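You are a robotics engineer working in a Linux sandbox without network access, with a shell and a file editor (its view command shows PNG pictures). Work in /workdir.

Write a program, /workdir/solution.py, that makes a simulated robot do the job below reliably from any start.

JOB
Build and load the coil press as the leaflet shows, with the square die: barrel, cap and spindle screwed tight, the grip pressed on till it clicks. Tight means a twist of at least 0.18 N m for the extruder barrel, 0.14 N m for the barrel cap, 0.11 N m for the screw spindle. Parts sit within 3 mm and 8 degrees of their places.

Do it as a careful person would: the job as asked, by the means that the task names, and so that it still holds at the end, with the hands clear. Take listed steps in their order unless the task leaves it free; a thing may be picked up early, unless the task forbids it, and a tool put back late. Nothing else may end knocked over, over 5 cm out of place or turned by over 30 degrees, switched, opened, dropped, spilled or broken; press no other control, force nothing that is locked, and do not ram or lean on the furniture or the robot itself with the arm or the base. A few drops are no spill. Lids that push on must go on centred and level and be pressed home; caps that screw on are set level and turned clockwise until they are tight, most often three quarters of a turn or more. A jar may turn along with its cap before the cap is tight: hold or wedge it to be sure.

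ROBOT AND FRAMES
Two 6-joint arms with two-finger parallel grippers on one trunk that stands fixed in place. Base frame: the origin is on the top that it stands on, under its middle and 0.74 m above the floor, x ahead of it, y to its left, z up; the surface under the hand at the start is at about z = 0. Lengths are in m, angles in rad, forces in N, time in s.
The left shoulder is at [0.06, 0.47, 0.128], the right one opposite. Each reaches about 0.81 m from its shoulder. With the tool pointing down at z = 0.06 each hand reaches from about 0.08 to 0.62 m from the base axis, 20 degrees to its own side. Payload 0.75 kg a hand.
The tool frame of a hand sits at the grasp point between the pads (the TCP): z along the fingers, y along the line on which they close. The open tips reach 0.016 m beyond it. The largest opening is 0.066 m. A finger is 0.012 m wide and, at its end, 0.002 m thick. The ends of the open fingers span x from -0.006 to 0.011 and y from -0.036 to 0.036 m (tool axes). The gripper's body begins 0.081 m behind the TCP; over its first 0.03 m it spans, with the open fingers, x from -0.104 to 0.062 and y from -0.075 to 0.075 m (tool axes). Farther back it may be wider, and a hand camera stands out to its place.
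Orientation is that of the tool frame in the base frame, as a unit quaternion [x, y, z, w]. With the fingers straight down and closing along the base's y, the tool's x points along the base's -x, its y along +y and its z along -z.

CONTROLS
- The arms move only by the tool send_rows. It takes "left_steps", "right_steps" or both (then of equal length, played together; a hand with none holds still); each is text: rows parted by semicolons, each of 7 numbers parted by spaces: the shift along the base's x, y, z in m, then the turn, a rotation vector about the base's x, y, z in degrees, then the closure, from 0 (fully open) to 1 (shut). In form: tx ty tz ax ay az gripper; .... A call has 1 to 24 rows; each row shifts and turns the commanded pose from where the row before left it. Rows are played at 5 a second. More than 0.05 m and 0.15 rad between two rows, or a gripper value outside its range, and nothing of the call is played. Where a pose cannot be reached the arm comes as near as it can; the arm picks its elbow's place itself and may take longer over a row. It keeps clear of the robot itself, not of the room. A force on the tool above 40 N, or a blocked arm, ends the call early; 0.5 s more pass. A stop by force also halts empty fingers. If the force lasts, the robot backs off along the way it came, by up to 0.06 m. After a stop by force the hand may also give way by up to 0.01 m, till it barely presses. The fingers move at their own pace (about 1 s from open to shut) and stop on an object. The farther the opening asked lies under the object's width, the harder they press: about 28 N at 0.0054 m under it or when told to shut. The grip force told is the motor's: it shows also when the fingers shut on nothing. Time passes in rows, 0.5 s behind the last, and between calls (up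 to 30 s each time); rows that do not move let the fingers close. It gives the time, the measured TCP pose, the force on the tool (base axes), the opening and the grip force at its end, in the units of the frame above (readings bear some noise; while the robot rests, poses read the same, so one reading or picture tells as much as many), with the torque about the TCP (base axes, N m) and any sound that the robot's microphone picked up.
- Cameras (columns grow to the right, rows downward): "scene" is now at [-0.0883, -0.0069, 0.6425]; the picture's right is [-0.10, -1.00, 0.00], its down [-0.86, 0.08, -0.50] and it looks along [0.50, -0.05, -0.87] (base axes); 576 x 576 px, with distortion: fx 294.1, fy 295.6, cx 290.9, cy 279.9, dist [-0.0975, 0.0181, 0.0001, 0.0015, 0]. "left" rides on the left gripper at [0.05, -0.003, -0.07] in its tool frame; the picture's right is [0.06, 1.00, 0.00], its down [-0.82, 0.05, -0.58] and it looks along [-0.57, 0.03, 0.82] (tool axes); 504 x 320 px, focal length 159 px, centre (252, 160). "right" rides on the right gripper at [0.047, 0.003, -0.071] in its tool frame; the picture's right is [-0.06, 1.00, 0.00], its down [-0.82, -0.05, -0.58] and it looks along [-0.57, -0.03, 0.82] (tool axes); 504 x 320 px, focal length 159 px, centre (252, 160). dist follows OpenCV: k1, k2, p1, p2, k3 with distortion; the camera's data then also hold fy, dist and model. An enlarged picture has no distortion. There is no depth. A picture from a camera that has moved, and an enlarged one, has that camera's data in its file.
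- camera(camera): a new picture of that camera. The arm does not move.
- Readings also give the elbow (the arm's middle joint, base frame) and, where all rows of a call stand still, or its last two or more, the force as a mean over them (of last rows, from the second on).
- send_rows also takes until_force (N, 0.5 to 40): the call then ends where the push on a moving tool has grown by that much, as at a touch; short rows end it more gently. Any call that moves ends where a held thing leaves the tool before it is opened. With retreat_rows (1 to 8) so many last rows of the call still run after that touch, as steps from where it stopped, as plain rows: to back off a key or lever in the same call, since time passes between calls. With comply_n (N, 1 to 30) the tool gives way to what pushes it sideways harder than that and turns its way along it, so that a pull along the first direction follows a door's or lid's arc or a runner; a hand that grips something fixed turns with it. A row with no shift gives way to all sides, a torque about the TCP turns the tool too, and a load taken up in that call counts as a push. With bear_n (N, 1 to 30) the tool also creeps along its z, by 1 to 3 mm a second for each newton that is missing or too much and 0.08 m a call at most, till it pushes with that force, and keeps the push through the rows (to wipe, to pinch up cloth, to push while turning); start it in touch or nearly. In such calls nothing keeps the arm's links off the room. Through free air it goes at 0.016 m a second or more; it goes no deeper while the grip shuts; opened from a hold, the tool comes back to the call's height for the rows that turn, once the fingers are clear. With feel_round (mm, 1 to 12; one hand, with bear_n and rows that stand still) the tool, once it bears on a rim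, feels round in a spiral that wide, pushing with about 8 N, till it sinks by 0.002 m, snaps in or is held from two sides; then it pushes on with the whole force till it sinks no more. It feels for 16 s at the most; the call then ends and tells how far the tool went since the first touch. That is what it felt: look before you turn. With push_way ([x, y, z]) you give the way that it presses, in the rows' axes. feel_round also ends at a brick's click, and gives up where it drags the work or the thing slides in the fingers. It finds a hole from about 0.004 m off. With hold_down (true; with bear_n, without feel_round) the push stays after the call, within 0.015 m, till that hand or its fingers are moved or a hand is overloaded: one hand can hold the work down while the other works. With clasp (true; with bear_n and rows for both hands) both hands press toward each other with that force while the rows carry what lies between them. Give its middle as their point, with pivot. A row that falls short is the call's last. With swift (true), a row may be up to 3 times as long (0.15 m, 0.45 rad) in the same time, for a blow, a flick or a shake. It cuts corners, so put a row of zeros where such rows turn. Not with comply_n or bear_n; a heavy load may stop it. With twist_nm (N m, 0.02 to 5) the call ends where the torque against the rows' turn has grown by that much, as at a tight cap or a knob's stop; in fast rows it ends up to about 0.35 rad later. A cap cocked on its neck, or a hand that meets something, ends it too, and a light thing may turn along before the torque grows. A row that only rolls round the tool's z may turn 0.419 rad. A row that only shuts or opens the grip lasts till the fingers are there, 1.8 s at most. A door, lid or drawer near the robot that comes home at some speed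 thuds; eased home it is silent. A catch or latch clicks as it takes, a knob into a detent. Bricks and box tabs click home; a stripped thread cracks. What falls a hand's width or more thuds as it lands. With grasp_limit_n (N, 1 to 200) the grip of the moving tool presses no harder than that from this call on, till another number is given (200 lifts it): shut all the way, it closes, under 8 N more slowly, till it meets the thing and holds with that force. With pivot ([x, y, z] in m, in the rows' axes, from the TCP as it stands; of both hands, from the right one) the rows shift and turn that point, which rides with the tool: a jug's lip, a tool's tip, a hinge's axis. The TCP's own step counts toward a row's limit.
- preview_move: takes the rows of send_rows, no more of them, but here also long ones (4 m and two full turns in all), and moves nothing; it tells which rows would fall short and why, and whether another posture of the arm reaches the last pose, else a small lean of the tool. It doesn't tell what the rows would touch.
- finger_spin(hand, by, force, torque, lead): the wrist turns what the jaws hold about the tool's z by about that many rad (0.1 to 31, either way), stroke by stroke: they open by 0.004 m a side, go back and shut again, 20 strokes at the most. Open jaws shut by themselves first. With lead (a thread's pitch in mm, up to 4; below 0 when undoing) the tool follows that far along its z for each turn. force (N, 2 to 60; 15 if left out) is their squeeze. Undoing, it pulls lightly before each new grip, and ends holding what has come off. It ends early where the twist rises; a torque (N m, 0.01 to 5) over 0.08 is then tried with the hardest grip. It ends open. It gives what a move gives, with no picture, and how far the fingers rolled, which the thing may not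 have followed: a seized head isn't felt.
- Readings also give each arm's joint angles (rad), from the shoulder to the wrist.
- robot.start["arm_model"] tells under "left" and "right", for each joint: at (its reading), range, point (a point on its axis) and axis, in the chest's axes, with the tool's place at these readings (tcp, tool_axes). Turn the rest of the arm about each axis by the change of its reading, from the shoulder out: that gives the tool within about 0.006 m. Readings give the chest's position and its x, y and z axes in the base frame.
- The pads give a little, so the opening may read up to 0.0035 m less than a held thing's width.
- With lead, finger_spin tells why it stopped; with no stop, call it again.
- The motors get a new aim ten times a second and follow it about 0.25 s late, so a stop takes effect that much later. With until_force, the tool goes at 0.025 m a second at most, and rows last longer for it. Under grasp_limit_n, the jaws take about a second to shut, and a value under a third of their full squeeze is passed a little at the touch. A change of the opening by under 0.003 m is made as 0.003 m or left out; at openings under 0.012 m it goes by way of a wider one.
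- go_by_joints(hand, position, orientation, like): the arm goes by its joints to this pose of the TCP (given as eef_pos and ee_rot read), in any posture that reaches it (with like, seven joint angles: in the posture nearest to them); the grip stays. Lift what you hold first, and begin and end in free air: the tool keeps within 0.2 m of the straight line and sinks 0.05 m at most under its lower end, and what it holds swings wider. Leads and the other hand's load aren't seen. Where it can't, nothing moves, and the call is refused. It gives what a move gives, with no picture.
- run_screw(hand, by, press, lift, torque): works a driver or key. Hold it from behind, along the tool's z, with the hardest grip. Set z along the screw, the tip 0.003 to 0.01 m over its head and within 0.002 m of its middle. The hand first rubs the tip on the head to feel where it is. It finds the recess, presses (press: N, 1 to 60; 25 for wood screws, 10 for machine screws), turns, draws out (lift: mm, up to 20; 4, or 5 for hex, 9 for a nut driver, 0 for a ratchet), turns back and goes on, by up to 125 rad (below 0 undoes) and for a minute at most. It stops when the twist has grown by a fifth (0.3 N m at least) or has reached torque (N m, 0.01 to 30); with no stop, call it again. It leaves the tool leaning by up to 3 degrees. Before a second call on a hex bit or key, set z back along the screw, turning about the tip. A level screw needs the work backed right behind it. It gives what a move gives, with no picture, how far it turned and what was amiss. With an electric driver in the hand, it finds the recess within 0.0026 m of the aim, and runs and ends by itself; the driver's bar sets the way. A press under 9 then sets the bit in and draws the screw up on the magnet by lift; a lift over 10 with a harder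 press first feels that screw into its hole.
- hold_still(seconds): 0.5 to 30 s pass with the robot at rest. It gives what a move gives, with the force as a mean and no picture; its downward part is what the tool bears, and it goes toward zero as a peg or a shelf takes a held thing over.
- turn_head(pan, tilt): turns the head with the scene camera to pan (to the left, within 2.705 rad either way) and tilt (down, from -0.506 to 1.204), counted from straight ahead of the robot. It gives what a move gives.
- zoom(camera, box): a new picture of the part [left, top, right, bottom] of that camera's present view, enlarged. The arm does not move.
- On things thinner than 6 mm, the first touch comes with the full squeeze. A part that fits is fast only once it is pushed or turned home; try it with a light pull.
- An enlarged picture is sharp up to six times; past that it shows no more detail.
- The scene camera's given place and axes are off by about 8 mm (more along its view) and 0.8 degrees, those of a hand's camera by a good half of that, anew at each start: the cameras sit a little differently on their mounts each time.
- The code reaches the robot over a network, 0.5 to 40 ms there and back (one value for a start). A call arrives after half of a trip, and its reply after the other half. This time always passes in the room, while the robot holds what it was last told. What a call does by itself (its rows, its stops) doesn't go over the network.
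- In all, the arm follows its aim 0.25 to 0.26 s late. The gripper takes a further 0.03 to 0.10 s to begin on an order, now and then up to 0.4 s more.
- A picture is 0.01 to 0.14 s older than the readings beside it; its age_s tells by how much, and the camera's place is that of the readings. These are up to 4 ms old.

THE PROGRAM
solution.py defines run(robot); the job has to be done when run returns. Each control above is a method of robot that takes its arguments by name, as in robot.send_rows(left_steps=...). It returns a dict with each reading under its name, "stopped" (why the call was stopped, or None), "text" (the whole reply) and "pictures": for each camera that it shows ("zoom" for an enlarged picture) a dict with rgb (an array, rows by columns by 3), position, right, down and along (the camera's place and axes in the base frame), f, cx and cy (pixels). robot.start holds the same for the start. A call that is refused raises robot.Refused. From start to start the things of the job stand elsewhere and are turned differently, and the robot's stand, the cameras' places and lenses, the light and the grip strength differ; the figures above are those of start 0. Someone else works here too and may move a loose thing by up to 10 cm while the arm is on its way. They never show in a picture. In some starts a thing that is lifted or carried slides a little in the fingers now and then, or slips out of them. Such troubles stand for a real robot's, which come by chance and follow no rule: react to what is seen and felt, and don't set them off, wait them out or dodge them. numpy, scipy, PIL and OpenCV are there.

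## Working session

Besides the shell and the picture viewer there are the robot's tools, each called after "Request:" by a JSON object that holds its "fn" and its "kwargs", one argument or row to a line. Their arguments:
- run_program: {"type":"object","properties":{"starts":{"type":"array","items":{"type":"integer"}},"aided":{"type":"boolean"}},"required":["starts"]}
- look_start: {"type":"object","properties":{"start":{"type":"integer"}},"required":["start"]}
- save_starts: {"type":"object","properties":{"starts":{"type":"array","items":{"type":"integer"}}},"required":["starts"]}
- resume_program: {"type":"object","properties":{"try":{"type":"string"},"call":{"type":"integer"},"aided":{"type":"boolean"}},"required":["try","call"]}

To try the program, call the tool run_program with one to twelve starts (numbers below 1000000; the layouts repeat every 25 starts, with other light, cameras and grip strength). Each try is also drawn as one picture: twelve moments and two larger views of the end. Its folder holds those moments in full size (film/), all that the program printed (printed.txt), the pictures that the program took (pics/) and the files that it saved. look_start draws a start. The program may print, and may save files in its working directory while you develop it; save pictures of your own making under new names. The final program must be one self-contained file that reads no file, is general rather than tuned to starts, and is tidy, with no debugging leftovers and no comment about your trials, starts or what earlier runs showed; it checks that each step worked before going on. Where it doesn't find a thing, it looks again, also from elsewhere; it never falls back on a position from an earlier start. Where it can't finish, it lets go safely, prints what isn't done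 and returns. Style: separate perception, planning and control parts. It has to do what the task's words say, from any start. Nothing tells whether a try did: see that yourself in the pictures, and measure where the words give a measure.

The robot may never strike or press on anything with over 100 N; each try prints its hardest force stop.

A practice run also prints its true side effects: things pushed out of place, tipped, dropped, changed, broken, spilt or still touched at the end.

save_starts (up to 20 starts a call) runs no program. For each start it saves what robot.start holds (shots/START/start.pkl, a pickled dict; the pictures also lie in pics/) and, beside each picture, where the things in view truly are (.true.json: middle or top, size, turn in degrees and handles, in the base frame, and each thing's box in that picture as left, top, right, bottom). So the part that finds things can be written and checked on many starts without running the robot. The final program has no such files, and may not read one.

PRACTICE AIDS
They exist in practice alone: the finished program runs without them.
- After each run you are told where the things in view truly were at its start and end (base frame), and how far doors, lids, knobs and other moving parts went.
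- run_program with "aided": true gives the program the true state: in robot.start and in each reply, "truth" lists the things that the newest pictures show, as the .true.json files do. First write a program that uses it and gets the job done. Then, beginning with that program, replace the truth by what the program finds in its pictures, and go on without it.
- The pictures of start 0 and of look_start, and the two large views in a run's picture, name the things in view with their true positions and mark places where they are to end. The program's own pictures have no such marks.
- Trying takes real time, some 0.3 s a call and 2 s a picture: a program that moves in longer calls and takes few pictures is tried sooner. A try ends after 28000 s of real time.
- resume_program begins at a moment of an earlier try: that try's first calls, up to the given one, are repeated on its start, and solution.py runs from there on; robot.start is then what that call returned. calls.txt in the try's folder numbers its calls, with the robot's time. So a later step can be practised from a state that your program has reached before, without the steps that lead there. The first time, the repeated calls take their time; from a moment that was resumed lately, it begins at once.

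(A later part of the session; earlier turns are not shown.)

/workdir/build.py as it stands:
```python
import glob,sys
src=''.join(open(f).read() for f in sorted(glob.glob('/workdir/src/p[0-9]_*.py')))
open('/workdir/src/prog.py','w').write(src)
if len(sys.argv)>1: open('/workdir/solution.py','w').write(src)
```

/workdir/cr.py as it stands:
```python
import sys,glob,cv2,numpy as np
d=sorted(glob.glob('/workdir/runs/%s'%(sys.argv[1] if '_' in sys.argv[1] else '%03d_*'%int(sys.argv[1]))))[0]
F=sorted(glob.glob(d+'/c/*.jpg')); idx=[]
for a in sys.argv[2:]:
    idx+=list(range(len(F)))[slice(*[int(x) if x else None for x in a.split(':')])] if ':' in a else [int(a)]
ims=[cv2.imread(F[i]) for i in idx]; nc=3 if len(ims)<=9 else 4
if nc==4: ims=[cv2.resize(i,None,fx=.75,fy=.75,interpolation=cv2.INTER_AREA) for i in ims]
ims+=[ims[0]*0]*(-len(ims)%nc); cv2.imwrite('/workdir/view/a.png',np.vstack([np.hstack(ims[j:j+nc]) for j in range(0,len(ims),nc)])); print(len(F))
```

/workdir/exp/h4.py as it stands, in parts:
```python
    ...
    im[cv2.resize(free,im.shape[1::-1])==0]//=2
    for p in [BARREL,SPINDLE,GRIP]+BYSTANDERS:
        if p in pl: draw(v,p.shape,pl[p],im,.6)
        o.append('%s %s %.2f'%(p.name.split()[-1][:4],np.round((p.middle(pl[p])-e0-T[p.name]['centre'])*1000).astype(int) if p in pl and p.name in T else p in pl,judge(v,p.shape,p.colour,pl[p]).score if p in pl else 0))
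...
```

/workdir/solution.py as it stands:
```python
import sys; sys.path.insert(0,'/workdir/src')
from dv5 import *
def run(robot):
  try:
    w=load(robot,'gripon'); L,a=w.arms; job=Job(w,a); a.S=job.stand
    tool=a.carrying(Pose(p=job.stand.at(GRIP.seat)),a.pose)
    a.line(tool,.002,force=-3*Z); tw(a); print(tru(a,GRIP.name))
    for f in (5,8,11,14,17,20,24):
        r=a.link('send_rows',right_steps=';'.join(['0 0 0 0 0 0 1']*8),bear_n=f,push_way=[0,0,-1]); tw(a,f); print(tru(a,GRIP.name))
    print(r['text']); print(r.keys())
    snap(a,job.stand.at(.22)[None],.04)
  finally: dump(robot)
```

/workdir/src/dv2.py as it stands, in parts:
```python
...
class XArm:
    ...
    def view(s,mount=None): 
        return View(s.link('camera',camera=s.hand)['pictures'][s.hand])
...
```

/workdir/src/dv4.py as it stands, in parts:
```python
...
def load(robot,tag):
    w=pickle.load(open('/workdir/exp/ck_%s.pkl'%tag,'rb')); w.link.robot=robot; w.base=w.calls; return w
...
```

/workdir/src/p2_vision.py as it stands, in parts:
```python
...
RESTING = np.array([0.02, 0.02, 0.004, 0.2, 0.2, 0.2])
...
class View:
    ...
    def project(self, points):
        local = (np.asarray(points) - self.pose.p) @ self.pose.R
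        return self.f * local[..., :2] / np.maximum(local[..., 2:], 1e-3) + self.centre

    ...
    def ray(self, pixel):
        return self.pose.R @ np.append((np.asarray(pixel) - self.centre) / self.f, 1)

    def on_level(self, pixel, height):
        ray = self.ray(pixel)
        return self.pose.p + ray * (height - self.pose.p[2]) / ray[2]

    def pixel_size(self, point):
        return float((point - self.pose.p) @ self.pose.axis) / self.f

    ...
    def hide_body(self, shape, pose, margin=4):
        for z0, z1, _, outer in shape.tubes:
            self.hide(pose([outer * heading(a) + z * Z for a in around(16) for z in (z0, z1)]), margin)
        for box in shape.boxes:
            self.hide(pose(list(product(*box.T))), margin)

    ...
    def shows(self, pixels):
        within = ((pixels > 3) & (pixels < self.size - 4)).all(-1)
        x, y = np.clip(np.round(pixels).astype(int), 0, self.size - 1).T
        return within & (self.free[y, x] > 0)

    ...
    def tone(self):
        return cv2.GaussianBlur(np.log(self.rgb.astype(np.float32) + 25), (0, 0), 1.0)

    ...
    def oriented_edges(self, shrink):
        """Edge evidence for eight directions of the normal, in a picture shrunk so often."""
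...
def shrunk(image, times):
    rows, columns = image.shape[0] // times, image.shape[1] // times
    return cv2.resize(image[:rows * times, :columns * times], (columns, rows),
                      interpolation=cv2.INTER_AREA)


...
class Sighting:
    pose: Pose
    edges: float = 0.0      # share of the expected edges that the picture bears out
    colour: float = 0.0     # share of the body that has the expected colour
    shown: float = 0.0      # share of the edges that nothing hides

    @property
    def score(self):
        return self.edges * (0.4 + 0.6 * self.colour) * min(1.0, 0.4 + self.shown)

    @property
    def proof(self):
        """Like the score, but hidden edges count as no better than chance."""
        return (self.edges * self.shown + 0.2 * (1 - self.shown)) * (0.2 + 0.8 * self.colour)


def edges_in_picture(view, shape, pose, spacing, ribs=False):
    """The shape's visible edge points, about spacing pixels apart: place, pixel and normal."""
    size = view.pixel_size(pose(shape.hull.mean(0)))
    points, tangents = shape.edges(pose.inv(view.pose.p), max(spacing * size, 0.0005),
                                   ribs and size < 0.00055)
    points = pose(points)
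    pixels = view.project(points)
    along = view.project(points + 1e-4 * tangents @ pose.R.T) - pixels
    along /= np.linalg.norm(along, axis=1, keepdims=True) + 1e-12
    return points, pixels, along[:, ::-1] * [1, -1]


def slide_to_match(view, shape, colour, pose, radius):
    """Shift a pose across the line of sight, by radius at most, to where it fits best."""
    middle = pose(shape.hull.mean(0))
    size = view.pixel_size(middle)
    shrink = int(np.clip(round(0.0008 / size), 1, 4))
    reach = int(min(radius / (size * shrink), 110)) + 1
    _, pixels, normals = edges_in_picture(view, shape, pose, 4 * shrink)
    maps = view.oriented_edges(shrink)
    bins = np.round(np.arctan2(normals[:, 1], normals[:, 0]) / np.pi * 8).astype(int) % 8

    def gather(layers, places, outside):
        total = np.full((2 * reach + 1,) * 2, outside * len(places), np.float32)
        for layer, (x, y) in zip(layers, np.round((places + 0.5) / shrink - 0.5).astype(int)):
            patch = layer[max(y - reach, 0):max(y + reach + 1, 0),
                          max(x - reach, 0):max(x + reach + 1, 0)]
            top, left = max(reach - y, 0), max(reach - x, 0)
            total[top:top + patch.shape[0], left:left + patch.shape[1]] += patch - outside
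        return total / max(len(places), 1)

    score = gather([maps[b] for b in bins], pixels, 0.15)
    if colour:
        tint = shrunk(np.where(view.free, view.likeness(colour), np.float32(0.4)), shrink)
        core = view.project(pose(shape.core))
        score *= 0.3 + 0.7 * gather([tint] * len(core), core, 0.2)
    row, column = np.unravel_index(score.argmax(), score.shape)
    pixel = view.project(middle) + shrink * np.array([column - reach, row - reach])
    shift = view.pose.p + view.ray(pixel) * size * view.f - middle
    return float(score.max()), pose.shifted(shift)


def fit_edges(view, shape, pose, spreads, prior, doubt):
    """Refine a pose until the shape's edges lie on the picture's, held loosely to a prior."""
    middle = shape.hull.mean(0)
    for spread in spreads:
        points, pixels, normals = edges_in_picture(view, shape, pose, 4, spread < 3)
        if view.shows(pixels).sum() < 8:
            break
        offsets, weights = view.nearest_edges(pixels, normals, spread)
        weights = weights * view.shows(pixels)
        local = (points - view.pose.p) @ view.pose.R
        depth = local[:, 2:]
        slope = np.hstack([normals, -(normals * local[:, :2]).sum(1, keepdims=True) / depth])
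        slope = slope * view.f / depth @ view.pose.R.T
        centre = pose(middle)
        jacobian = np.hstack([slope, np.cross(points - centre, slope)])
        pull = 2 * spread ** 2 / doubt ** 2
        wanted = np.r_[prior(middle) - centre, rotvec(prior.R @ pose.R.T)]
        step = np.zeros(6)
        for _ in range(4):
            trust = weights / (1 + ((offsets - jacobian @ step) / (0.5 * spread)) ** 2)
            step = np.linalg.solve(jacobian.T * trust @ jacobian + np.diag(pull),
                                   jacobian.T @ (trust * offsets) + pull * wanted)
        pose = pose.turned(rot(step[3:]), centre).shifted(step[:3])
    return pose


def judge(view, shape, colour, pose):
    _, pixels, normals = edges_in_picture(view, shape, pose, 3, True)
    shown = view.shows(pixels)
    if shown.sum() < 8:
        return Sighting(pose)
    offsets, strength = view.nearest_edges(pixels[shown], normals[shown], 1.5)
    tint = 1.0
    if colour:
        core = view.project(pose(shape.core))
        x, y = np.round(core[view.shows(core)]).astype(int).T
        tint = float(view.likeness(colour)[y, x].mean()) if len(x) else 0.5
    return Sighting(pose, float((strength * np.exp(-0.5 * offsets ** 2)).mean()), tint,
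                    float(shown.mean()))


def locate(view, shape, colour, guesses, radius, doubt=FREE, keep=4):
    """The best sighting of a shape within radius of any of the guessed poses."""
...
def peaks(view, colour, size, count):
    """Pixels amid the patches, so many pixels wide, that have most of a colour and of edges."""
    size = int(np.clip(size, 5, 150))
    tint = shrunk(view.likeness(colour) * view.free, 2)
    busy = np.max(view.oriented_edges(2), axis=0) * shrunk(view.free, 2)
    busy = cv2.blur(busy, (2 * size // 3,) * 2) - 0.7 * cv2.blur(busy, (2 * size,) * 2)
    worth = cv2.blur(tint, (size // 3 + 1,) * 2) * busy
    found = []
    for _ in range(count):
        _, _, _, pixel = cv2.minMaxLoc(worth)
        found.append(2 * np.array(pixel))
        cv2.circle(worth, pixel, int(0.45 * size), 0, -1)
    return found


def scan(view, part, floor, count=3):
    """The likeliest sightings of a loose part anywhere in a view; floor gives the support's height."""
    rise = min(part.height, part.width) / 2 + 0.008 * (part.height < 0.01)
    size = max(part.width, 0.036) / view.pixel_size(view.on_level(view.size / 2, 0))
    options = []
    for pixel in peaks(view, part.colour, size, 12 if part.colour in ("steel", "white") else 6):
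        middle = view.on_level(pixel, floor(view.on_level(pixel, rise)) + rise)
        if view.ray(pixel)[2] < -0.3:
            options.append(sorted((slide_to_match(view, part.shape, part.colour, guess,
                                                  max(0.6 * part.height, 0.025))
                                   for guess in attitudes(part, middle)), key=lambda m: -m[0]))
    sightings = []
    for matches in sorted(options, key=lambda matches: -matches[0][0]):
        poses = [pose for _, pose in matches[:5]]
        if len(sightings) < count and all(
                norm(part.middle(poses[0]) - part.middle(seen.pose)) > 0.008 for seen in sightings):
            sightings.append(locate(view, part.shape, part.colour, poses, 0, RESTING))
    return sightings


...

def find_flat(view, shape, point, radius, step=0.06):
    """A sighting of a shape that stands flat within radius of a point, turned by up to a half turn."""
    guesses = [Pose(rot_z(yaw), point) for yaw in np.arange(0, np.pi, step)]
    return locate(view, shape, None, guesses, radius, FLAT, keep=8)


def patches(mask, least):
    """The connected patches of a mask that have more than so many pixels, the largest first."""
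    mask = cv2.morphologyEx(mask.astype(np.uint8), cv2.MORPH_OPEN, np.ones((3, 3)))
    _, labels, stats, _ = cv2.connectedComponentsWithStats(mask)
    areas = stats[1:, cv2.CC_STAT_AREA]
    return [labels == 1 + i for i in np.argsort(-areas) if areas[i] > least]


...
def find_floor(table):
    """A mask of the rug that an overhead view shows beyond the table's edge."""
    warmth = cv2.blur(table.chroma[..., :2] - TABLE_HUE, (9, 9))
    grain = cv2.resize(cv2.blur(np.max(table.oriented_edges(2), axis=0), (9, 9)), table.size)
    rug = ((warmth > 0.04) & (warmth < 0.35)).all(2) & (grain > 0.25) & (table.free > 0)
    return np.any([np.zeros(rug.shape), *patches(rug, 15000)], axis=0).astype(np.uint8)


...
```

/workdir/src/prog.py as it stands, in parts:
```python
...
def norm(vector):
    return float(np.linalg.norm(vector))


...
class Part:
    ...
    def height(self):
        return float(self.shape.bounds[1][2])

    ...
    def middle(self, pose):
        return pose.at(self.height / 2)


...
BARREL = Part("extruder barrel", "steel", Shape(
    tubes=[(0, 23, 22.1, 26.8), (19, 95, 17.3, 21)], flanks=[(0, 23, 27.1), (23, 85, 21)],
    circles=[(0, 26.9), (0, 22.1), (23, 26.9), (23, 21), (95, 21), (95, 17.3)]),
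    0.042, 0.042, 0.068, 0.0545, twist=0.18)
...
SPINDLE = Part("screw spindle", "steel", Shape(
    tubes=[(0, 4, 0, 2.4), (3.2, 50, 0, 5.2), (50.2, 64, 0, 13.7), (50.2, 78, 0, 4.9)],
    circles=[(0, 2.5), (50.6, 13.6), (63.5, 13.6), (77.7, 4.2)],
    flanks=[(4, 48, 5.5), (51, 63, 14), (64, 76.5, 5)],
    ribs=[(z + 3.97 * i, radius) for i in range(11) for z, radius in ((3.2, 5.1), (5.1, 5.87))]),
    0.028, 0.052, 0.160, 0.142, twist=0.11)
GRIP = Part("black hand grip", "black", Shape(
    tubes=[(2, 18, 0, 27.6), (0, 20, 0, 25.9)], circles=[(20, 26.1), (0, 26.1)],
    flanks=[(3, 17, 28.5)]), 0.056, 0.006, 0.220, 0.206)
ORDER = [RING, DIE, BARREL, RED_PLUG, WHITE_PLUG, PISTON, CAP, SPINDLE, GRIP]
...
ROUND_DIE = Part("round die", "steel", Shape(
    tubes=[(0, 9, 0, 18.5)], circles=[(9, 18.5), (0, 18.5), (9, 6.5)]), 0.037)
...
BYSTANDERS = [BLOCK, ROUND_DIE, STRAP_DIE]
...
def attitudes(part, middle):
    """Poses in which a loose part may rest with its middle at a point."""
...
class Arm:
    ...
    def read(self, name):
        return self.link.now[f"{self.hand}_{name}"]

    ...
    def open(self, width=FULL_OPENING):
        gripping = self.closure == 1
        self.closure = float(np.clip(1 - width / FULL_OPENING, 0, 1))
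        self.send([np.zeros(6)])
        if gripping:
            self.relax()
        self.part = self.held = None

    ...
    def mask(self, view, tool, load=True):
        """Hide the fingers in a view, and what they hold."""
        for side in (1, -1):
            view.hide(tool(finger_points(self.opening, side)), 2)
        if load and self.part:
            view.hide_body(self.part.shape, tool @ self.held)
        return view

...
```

View /workdir/view/a.png

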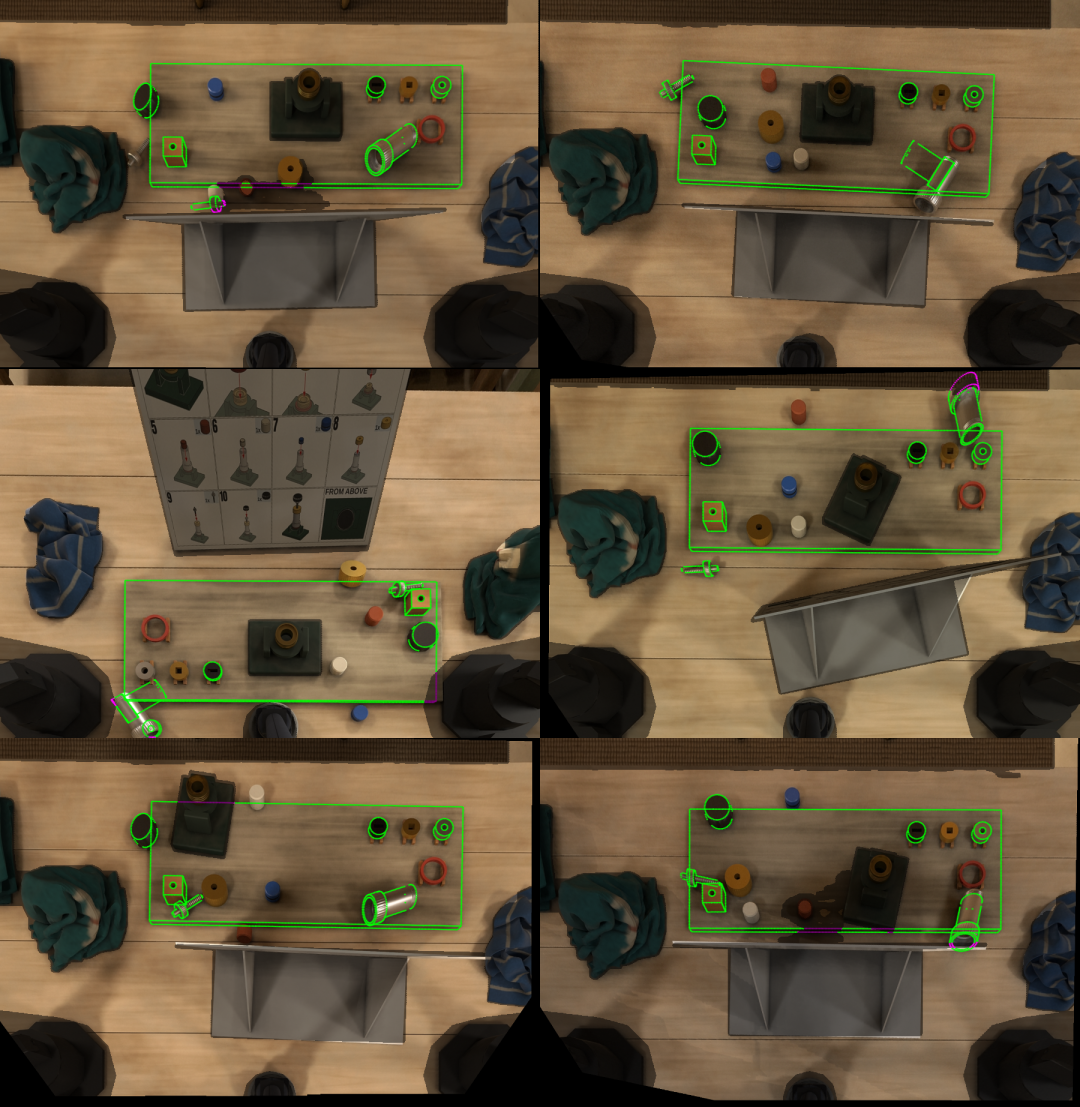

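```bash
cd /workdir; cat > exp/h5.py <<'E'
import sys; sys.path.insert(0,'/workdir/src')
from dv import *
cols=[]
for s in (0,3,8,10,15,17):
    v=pickle.load(open(f'runs/033_start{s}/table.pkl','rb'))
    T={t['name']:t for t in json.load(open(f'shots/{s}/pics/000_scene.true.json'))['things']}
    g=np.hypot(cv2.Sobel(v.tone[...,1],-1,1,0),cv2.Sobel(v.tone[...,1],-1,0,1))/8
    e=cv2.blur(np.minimum(g,.05),(7,7))
    lv=cv2.resize(cv2.medianBlur(shrunk(v.rgb,4),31),v.size)
    d=np.abs(v.tone-np.log(lv+25.)).max(2)
    col=[]
    for n in ('extruder barrel','screw spindle'):
        c=tuple(float(x) for x in v.project(np.array(T[n]['centre'])))
        for m in (v.rgb[:,:,::-1].copy(),np.uint8(np.clip(e/.04,0,1)*255),np.uint8(np.clip(d/.3,0,1)*255)):
            m=cv2.getRectSubPix(m,(220,170),c); col.append(m if m.ndim==3 else np.dstack([m]*3))
    cols.append(np.vstack(col))
cv2.imwrite('view/a.png',np.hstack(cols))
E
python exp/h5.py
```

```text
(no output)
```

View /workdir/view/a.png

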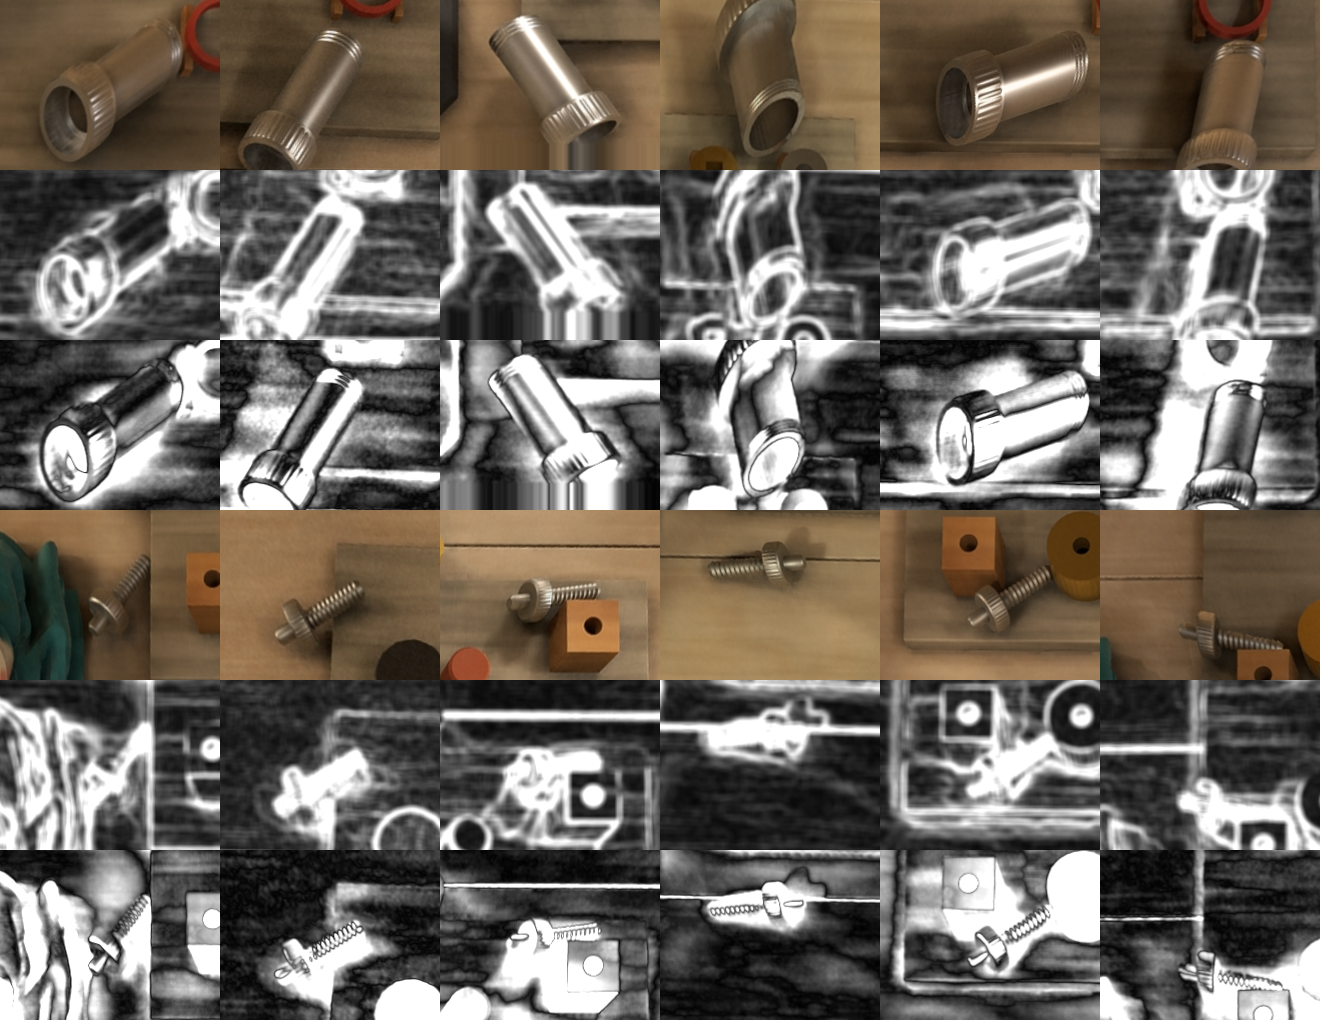

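```bash
cd /workdir; python - <<'E'
p='src/p2_vision.py'; s=open(p).read()
s=s.replace('''    shown: float = 0.0      # share of the edges that nothing hides

    @property
    def score(self):
        return self.edges * (0.4 + 0.6 * self.colour) * min(1.0, 0.4 + self.shown)

    @property
    def proof(self):
        """Like the score, but hidden edges count as no better than chance."""
        return (self.edges * self.shown + 0.2 * (1 - self.shown)) * (0.2 + 0.8 * self.colour)
''','''    all_round: float = 0.0  # like edges, but low if one side of the body is hidden or lacking

    @property
    def score(self):
        return self.all_round * (0.3 + 0.7 * self.colour)


def sectors(pixels):
    """Masks that part the pixels by their direction from the middle."""
    ways = pixels - (pixels.min(0) + pixels.max(0)) / 2
    sector = np.floor(np.arctan2(ways[:, 1], ways[:, 0]) / np.pi * 4)
    return [sector == value for value in np.unique(sector)]


def all_round(means, masks):
    """A mean of sectors' means that the weakest pull down."""
    weights = [min(mask.sum(), 10) for mask in masks]
    return np.exp(np.average(np.log(np.add(means, 0.15)), axis=0, weights=weights)) - 0.15
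''')
s=s.replace('''    score = gather([maps[b] for b in bins], pixels, 0.15)
''','''    masks = sectors(pixels)
    score = all_round([gather([maps[b] for b in bins[mask]], pixels[mask], 0.15) for mask in masks],
                      masks)
''')
s=s.replace('''    return Sighting(pose, float((strength * np.exp(-0.5 * offsets ** 2)).mean()), tint,
                    float(shown.mean()))''','''    support, masks = np.full(len(pixels), 0.25), sectors(pixels)
    support[shown] = strength * np.exp(-0.5 * offsets ** 2)
    return Sighting(pose, float(support[shown].mean()), tint,
                    float(all_round([support[mask].mean() for mask in masks], masks)))''')
s=s.replace('.proof','.score')
s=s.replace('''    return np.any([np.zeros(rug.shape), *patches(rug, 15000)], axis=0).astype(np.uint8)''','''    beyond = [patch for patch in patches(rug, 15000) if patch[:40].any() or patch[-40:].any()]
    return np.any([np.zeros(rug.shape), *beyond], axis=0).astype(np.uint8)''')
s=s.replace("12 if part.colour in","16 if part.colour in")
open(p,'w').write(s)
s=open('exp/h4.py').read().replace('x.proof','x.score').replace("for p in [BARREL,SPINDLE,GRIP]+BYSTANDERS:\n        if p in pl: draw","for p in ORDER+BYSTANDERS:\n        if p in pl: draw")
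open('exp/h4.py','w').write(s)
E
sed -i 's/s\.shown/s.all_round/; s/r\.shown/r.all_round/' src/dv3.py src/dv5.py
python build.py; python exp/h4.py
```

```text
0 stand [ 4.67 -2.39  0.  ] board [-1.8  -1.74] leaf [-0.55  1.44] t 6 36
    ring [-2  0 -2] 0.81; die [-4  1  0] 0.70; barr [ 2  0 -6] 0.47; plug [ 3  1 -5] 0.70; plug [ 3  1 -4] 0.51; pist [ 0 -1 -1] 0.85; cap [ 1  1 -3] 0.82; spin [ -73 -367    2] 0.27; grip [ 9  2 -9] 0.52; bloc True 0.82; die [-5  1  1] 0.73; die [-3  0  0] 0.70
       barrel [(5, 0.47), (539, 0.4), (22, 0.32)]
       pindle [(207, 0.33), (523, 0.43), (373, 0.39)]
       barrel [(5, 0.47), (539, 0.4), (22, 0.32)]
       pindle [(207, 0.33), (523, 0.43), (373, 0.39)]
3 stand [-4.83 10.64  0.  ] board [-0.98  0.24] leaf [-0.04  2.3 ] t 5 20
    ring [-3 -1  0] 0.86; die [-4 -1  1] 0.82; barr [-10   5   1] 0.58; plug [ 0 -1  1] 0.82; plug [0 0 0] 0.59; pist [0 1 1] 0.77; cap [ 1  0 -1] 0.84; spin [ 5  2 -3] 0.59; grip [ 1 -1  2] 0.63; bloc True 0.82; die [-5 -1  1] 0.77; die [-3 -1  1] 0.75
       barrel [(10, 0.56), (11, 0.58), (151, 0.35)]
       pindle [(5, 0.44), (11, 0.57), (5, 0.59)]
8 stand [ -0.59 -15.53   0.  ] board [-1.19  4.25] leaf [-8.27  2.58] t 6 30
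    ring [-2  4  2] 0.85; die [-2  3  2] 0.82; barr [-6  6 -8] 0.47; plug [ 1 -2  1] 0.75; plug [ 0 -2  1] 0.65; pist [-1 -5  2] 0.68; cap [ 5 -3 -6] 0.77; spin [-280  553  -10] 0.53; grip [ 2 -6  0] 0.55; bloc True 0.64; die [ 172 -535    1] 0.43; die [-2  3  2] 0.82
       barrel [(9, 0.44), (11, 0.47), (627, 0.27)]
       pindle [(2, 0.53), (15, 0.52), (620, 0.53)]
       barrel [(9, 0.44), (11, 0.47), (627, 0.27)]
       pindle [(2, 0.53), (15, 0.52), (620, 0.53)]
10 stand [14.07 -4.51  0.  ] board [-2.14  1.37] leaf [-3.32  2.02] t 6 25
    ring [-4  0 -1] 0.88; die [-5  1  1] 0.82; barr [0 2 1] 0.48; plug [0 0 1] 0.86; plug [0 1 0] 0.77; pist [-1  1  1] 0.84; cap [0 2 0] 0.87; spin [2 6 2] 0.59; grip [1 1 2] 0.58; bloc True 0.85; die [-7  1  1] 0.87; die [-4  0  1] 0.86
       barrel [(13, 0.47), (2, 0.48), (564, 0.29)]
       pindle [(6, 0.59), (658, 0.45), (675, 0.49)]
       barrel [(13, 0.47), (2, 0.48), (329, 0.27)]
15 stand [ 7.5  -4.96  0.  ] board [-6.46 -0.3 ] leaf [-2.47  0.06] t 6 25
    ring [-7 -2  0] 0.87; die [-9 -1  1] 0.85; barr [-7 -1  1] 0.76; plug [-3  1 -3] 0.74; plug [-5 -1  0] 0.83; pist [-6 -1  1] 0.80; cap [-5  0  0] 0.91; spin [-6  1  2] 0.66; grip [ 0  3 -8] 0.46; bloc True 0.80; die [-10  -1   1] 0.86; die [-8 -1  1] 0.89
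       barrel [(7, 0.76), (506, 0.29), (412, 0.33)]
       pindle [(422, 0.41), (422, 0.41), (422, 0.41)]
       pindle [(11, 0.57), (6, 0.57), (146, 0.28)]
17 stand [-10.24  -4.09   0.  ] board [-0.56 -0.33] leaf [-1.64  1.08] t 6 20
    ring [-1 -1  0] 0.84; die [-2  0  1] 0.83; barr [ 1 -4 -9] 0.64; plug [-1  1  1] 0.65; plug [0 1 0] 0.75; pist [0 0 1] 0.78; cap [0 1 0] 0.84; spin [-1  0  2] 0.52; grip [-2 -1  2] 0.51; bloc True 0.86; die [-2  0  1] 0.75; die [-1  0  1] 0.76
       barrel [(10, 0.64), (590, 0.35), (570, 0.34)]
       pindle [(2, 0.57), (539, 0.52), (586, 0.43)]
```

```bash
cd /workdir; python - <<'E'
p='src/p2_vision.py'; s=open(p).read()
s=s.replace("""    busy = cv2.blur(busy, (2 * size // 3,) * 2) - 0.7 * cv2.blur(busy, (2 * size,) * 2)
    worth = cv2.blur(tint, (size // 3 + 1,) * 2) * busy
""","""    worth = cv2.blur(tint, (size // 3 + 1,) * 2) * cv2.blur(busy, (size // 2 + 3,) * 2)
""")
s=s.replace("""    busy = np.max(view.oriented_edges(2), axis=0) * shrunk(view.free, 2)
""","""    evidence = np.sort(view.oriented_edges(2), axis=0)[-1]
    busy = evidence * shrunk(view.free, 2)
""") if 0 else s
a=s.index('def scan('); b=s.index('def find_flat(')
s=s[:a]+'''def scan(view, part, floor):
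    """The likeliest sightings of a loose part anywhere in a view; floor gives the support's height."""
    rise = min(part.height, part.width) / 2 + 0.008 * (part.height < 0.01)
    size = max(part.width, 0.036) / view.pixel_size(view.on_level(view.size / 2, 0))
    dull = part.colour in ("steel", "white")
    matches = []
    for pixel in peaks(view, part.colour, size, 20 if dull else 5):
        middle = view.on_level(pixel, floor(view.on_level(pixel, rise)) + rise)
        if view.ray(pixel)[2] < -0.3:
            matches += [slide_to_match(view, part.shape, part.colour, guess,
                                       max(0.5 * part.height, 0.025))
                        for guess in attitudes(part, middle)]
    groups = []
    for _, pose in sorted(matches, key=lambda match: -match[0]):
        near = [group for group in groups if norm(part.middle(pose) - part.middle(group[0])) < 0.025]
        if near:
            near[0].append(pose)
        elif len(groups) < 3 + dull:
            groups.append([pose])
    return [locate(view, part.shape, part.colour, group[:10 if dull else 4], 0, RESTING)
            for group in groups]


def find_parts(view, parts, floor, refuted=()):
    """Poses of loose parts in a view, other than the (part, point) pairs known to be false.

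    The parts that stand out most claim their places first and are then hidden.
    """
    places, steel = {}, [BARREL, SPINDLE, ROUND_DIE]
    tinted = [part for part in parts if part not in steel]
    for some, least in [(tinted, 0.5), *(([part], 0.4) for part in steel), (parts, 0.3)]:
        sightings = [(part, seen) for part in some if part in parts and part not in places
                     for seen in scan(view, part, floor)]
        for part, seen in sorted(sightings, key=lambda pair: -pair[1].score):
            if (part not in places and seen.score > least
                    and view.shows(view.project(seen.pose(part.shape.core))).mean() > 0.5
                    and all(other is not part or norm(part.middle(seen.pose) - point) > 0.02
                            for other, point in refuted)):
                places[part] = seen.pose
                view.hide_body(part.shape, seen.pose, 1)
    return places


'''+s[b:]
s=s.replace("""                                   ribs and size < 0.00055)""","""                                   size < ribs_below)""").replace("def edges_in_picture(view, shape, pose, spacing, ribs=False):","def edges_in_picture(view, shape, pose, spacing, ribs_below=0.0):")
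s=s.replace("edges_in_picture(view, shape, pose, 4, spread < 3)","edges_in_picture(view, shape, pose, 4, 0.00055 * (spread < 3))")
s=s.replace("edges_in_picture(view, shape, pose, 3, True)","edges_in_picture(view, shape, pose, 3, 0.001)")
s=s.replace("edges_in_picture(view, shape, pose, 4 * shrink)","edges_in_picture(view, shape, pose, 4 * shrink, 0.001)")
open(p,'w').write(s)
E
python build.py; python exp/h4.py
```

```text
0 stand [ 4.67 -2.39  0.  ] board [-1.8  -1.74] leaf [-0.55  1.44] t 6 22
    ring [-2  0 -2] 0.81; die [-4  1  0] 0.70; barr [ 2  0 -6] 0.48; plug [ 3  1 -5] 0.70; plug [ 3  1 -4] 0.51; pist [ 0 -1 -1] 0.85; cap [ 1  1 -3] 0.82; spin [  0 -12   2] 0.43; grip [-3 -4  4] 0.68; bloc True 0.83; die [-5  1  1] 0.73; die [-3  0  0] 0.70
       barrel [(6, 0.48), (539, 0.4), (23, 0.41), (54, 0.35)]
       pindle [(2, 0.41), (12, 0.43), (655, 0.34), (202, 0.28)]
3 stand [-4.83 10.65  0.  ] board [-0.97  0.23] leaf [-0.03  2.29] t 5 19
    ring [-3 -1  0] 0.86; die [-4 -1  1] 0.82; barr [-10   5   1] 0.59; plug [ 0 -1  1] 0.82; plug [0 0 0] 0.59; pist [0 1 1] 0.77; cap [ 1  0 -1] 0.84; spin [-8 -1  9] 0.54; grip [ 1 -1  2] 0.63; bloc True 0.82; die [-5 -1  1] 0.77; die [-3 -1  1] 0.75
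       barrel [(11, 0.59), (62, 0.5), (42, 0.4), (14, 0.49)]
       pindle [(12, 0.54), (23, 0.37), (775, 0.37), (27, 0.38)]
8 stand [ -0.59 -15.53   0.  ] board [-1.18  4.25] leaf [-8.27  2.58] t 5 21
    ring [-2  4  2] 0.85; die [-2  3  2] 0.82; barr [-6  6 -8] 0.46; plug [ 1 -2  1] 0.75; plug [ 0 -2  2] 0.66; pist [-1 -5  2] 0.68; cap [ 5 -3 -6] 0.77; spin [ 0 -3  2] 0.47; grip [ 2 -6  0] 0.55; bloc True 0.64; die [-3  4  2] 0.88; die [-2  3  2] 0.82
       barrel [(11, 0.46), (139, 0.36), (61, 0.35), (90, 0.31)]
       pindle [(3, 0.5), (30, 0.38), (362, 0.33), (255, 0.32)]
10 stand [14.08 -4.51  0.  ] board [-2.15  1.37] leaf [-3.32  2.02] t 6 23
    ring [-4  0 -1] 0.88; die [-5  1  1] 0.82; barr [0 2 1] 0.49; plug [0 0 1] 0.86; plug [0 1 0] 0.77; pist [-1  1  1] 0.84; cap [0 2 0] 0.87; spin [3 3 1] 0.53; grip [1 1 2] 0.58; bloc True 0.85; die [-7  1  1] 0.87; die [-4  0  1] 0.86
       barrel [(2, 0.49), (30, 0.38), (658, 0.3), (668, 0.3)]
       pindle [(4, 0.53), (649, 0.31), (408, 0.3), (584, 0.27)]
15 stand [ 7.5  -4.95  0.  ] board [-6.46 -0.31] leaf [-2.47  0.05] t 6 24
    ring [-7 -2  0] 0.87; die [-9 -1  1] 0.85; barr [-7 -1  1] 0.77; plug [-3  1 -3] 0.74; plug [  6  -1 -10] 0.80; pist [-6 -1  1] 0.80; cap [-5  0  0] 0.91; spin [  2   5 -10] 0.58; grip [ 0  3 -8] 0.46; bloc True 0.80; die [-10  -1   1] 0.86; die [-8 -1  1] 0.89
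       barrel [(7, 0.77), (31, 0.32), (36, 0.37), (99, 0.33)]
       pindle [(11, 0.51), (23, 0.36), (22, 0.35), (174, 0.34)]
17 stand [-10.46  -4.04   0.  ] board [-0.34 -0.39] leaf [-1.42  1.02] t 6 23
    ring [-1 -1  0] 0.84; die [-2  0  1] 0.83; barr [-2  0  2] 0.71; plug [-1  1  1] 0.65; plug [0 1 0] 0.75; pist [0 0 1] 0.78; cap [0 1 0] 0.84; spin [-1  0  2] 0.50; grip [-1 -1  2] 0.51; bloc True 0.86; die [-2  0  1] 0.75; die [-1  0  1] 0.76
       barrel [(2, 0.71), (35, 0.27), (36, 0.37), (208, 0.34)]
       pindle [(2, 0.53), (12, 0.37), (716, 0.3), (606, 0.32)]
```

```bash
cd /workdir
cut -c1-230 runs/045*/printed.txt | head -20; python cr.py 32 -4: >/dev/null; ls runs/032*/c | wc -l; cut -c1-150 runs/032*/printed.txt | tail -22
```

```text
 az 40 foot [ -1.06   0.3  207.37] F [13. 14.  9.] Mroll 0.02 Mz -0.06 op 54.8 28  
d grip [532. -75. 230.] y32 t5
5 az 40 foot [ -1.15  -0.16 205.4 ] F [12. 13. 10.] Mroll 0.03 Mz -0.05 op 54.8 28  
d grip [531. -75. 228.] y32 t4
8 az 40 foot [ -1.05  -0.45 205.28] F [10. 10. 12.] Mroll -0.03 Mz -0.04 op 54.8 28  
d grip [532. -75. 228.] y32 t2
11 az 40 foot [ -0.77  -0.55 205.11] F [ 9. 10. 16.] Mroll -0.05 Mz -0.01 op 54.8 28  
d grip [532. -75. 228.] y32 t1
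14 az 40 foot [ -0.62  -0.44 204.91] F [10. 10. 21.] Mroll 0.10 Mz 0.00 op 54.8 28  
d grip [532. -75. 228.] y32 t0
17 az 40 foot [ -0.3   -0.19 204.72] F [ 7.  7. 24.] Mroll 0.09 Mz 0.03 op 54.8 28  
d grip [532. -75. 228.] y32 t0
20 az 40 foot [ -0.52   0.44 203.57] F [ 5.  5. 26.] Mroll 0.08 Mz -0.06 op 54.8 28  ['heard: snap']
d grip [531. -75. 227.] y32 t0
24 az 40 foot [  0.16   0.78 203.23] F [ 4.  6. 31.] Mroll -0.02 Mz 0.06 op 54.8 28  
d grip [532. -75. 227.] y32 t0
t: 1782.6
left_eef_pos: [0.294, 0.5817, 0.2887]
left_ee_rot: [-0.241, 0.97, -0.024, 0.017]
left_wrist_force: [1.1, -0.2, 0.2]
13
 c9 #44 r lay plug [526.7 -75.8 184. ][0. 0. 1.] e0.83 c1.00 s0.82
depth 0.005799975472404906
checkpoint white call 504
 c11 #60 l r piston [530.3 125.5  -2.5][-0.4   0.03  0.92] e0.14 c0.07 s0.89
 c12 #63 l r piston [545.6 150.2   9. ][-0.17  0.26  0.95] e0.28 c0.27 s0.96
Traceback (most recent call last):
  File "solution.py", line 7, in run
    w.fetch(a,part); J.drop_in(part); a.open()
    ~~~~~~~^^^^^^^^
  File "/workdir/src/prog.py", line 1354, in fetch
    self.pass_on(builder, part)
    ~~~~~~~~~~~~^^^^^^^^^^^^^^^
  File "/workdir/src/prog.py", line 1339, in pass_on
    self.find(arm, part)
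    ~~~~~~~~~^^^^^^^^^^^
  File "/workdir/src/prog.py", line 1277, in find
    raise Trouble(f"the {part.name} is not where it was seen")
prog.Trouble: the extruder piston is not where it was seen
```

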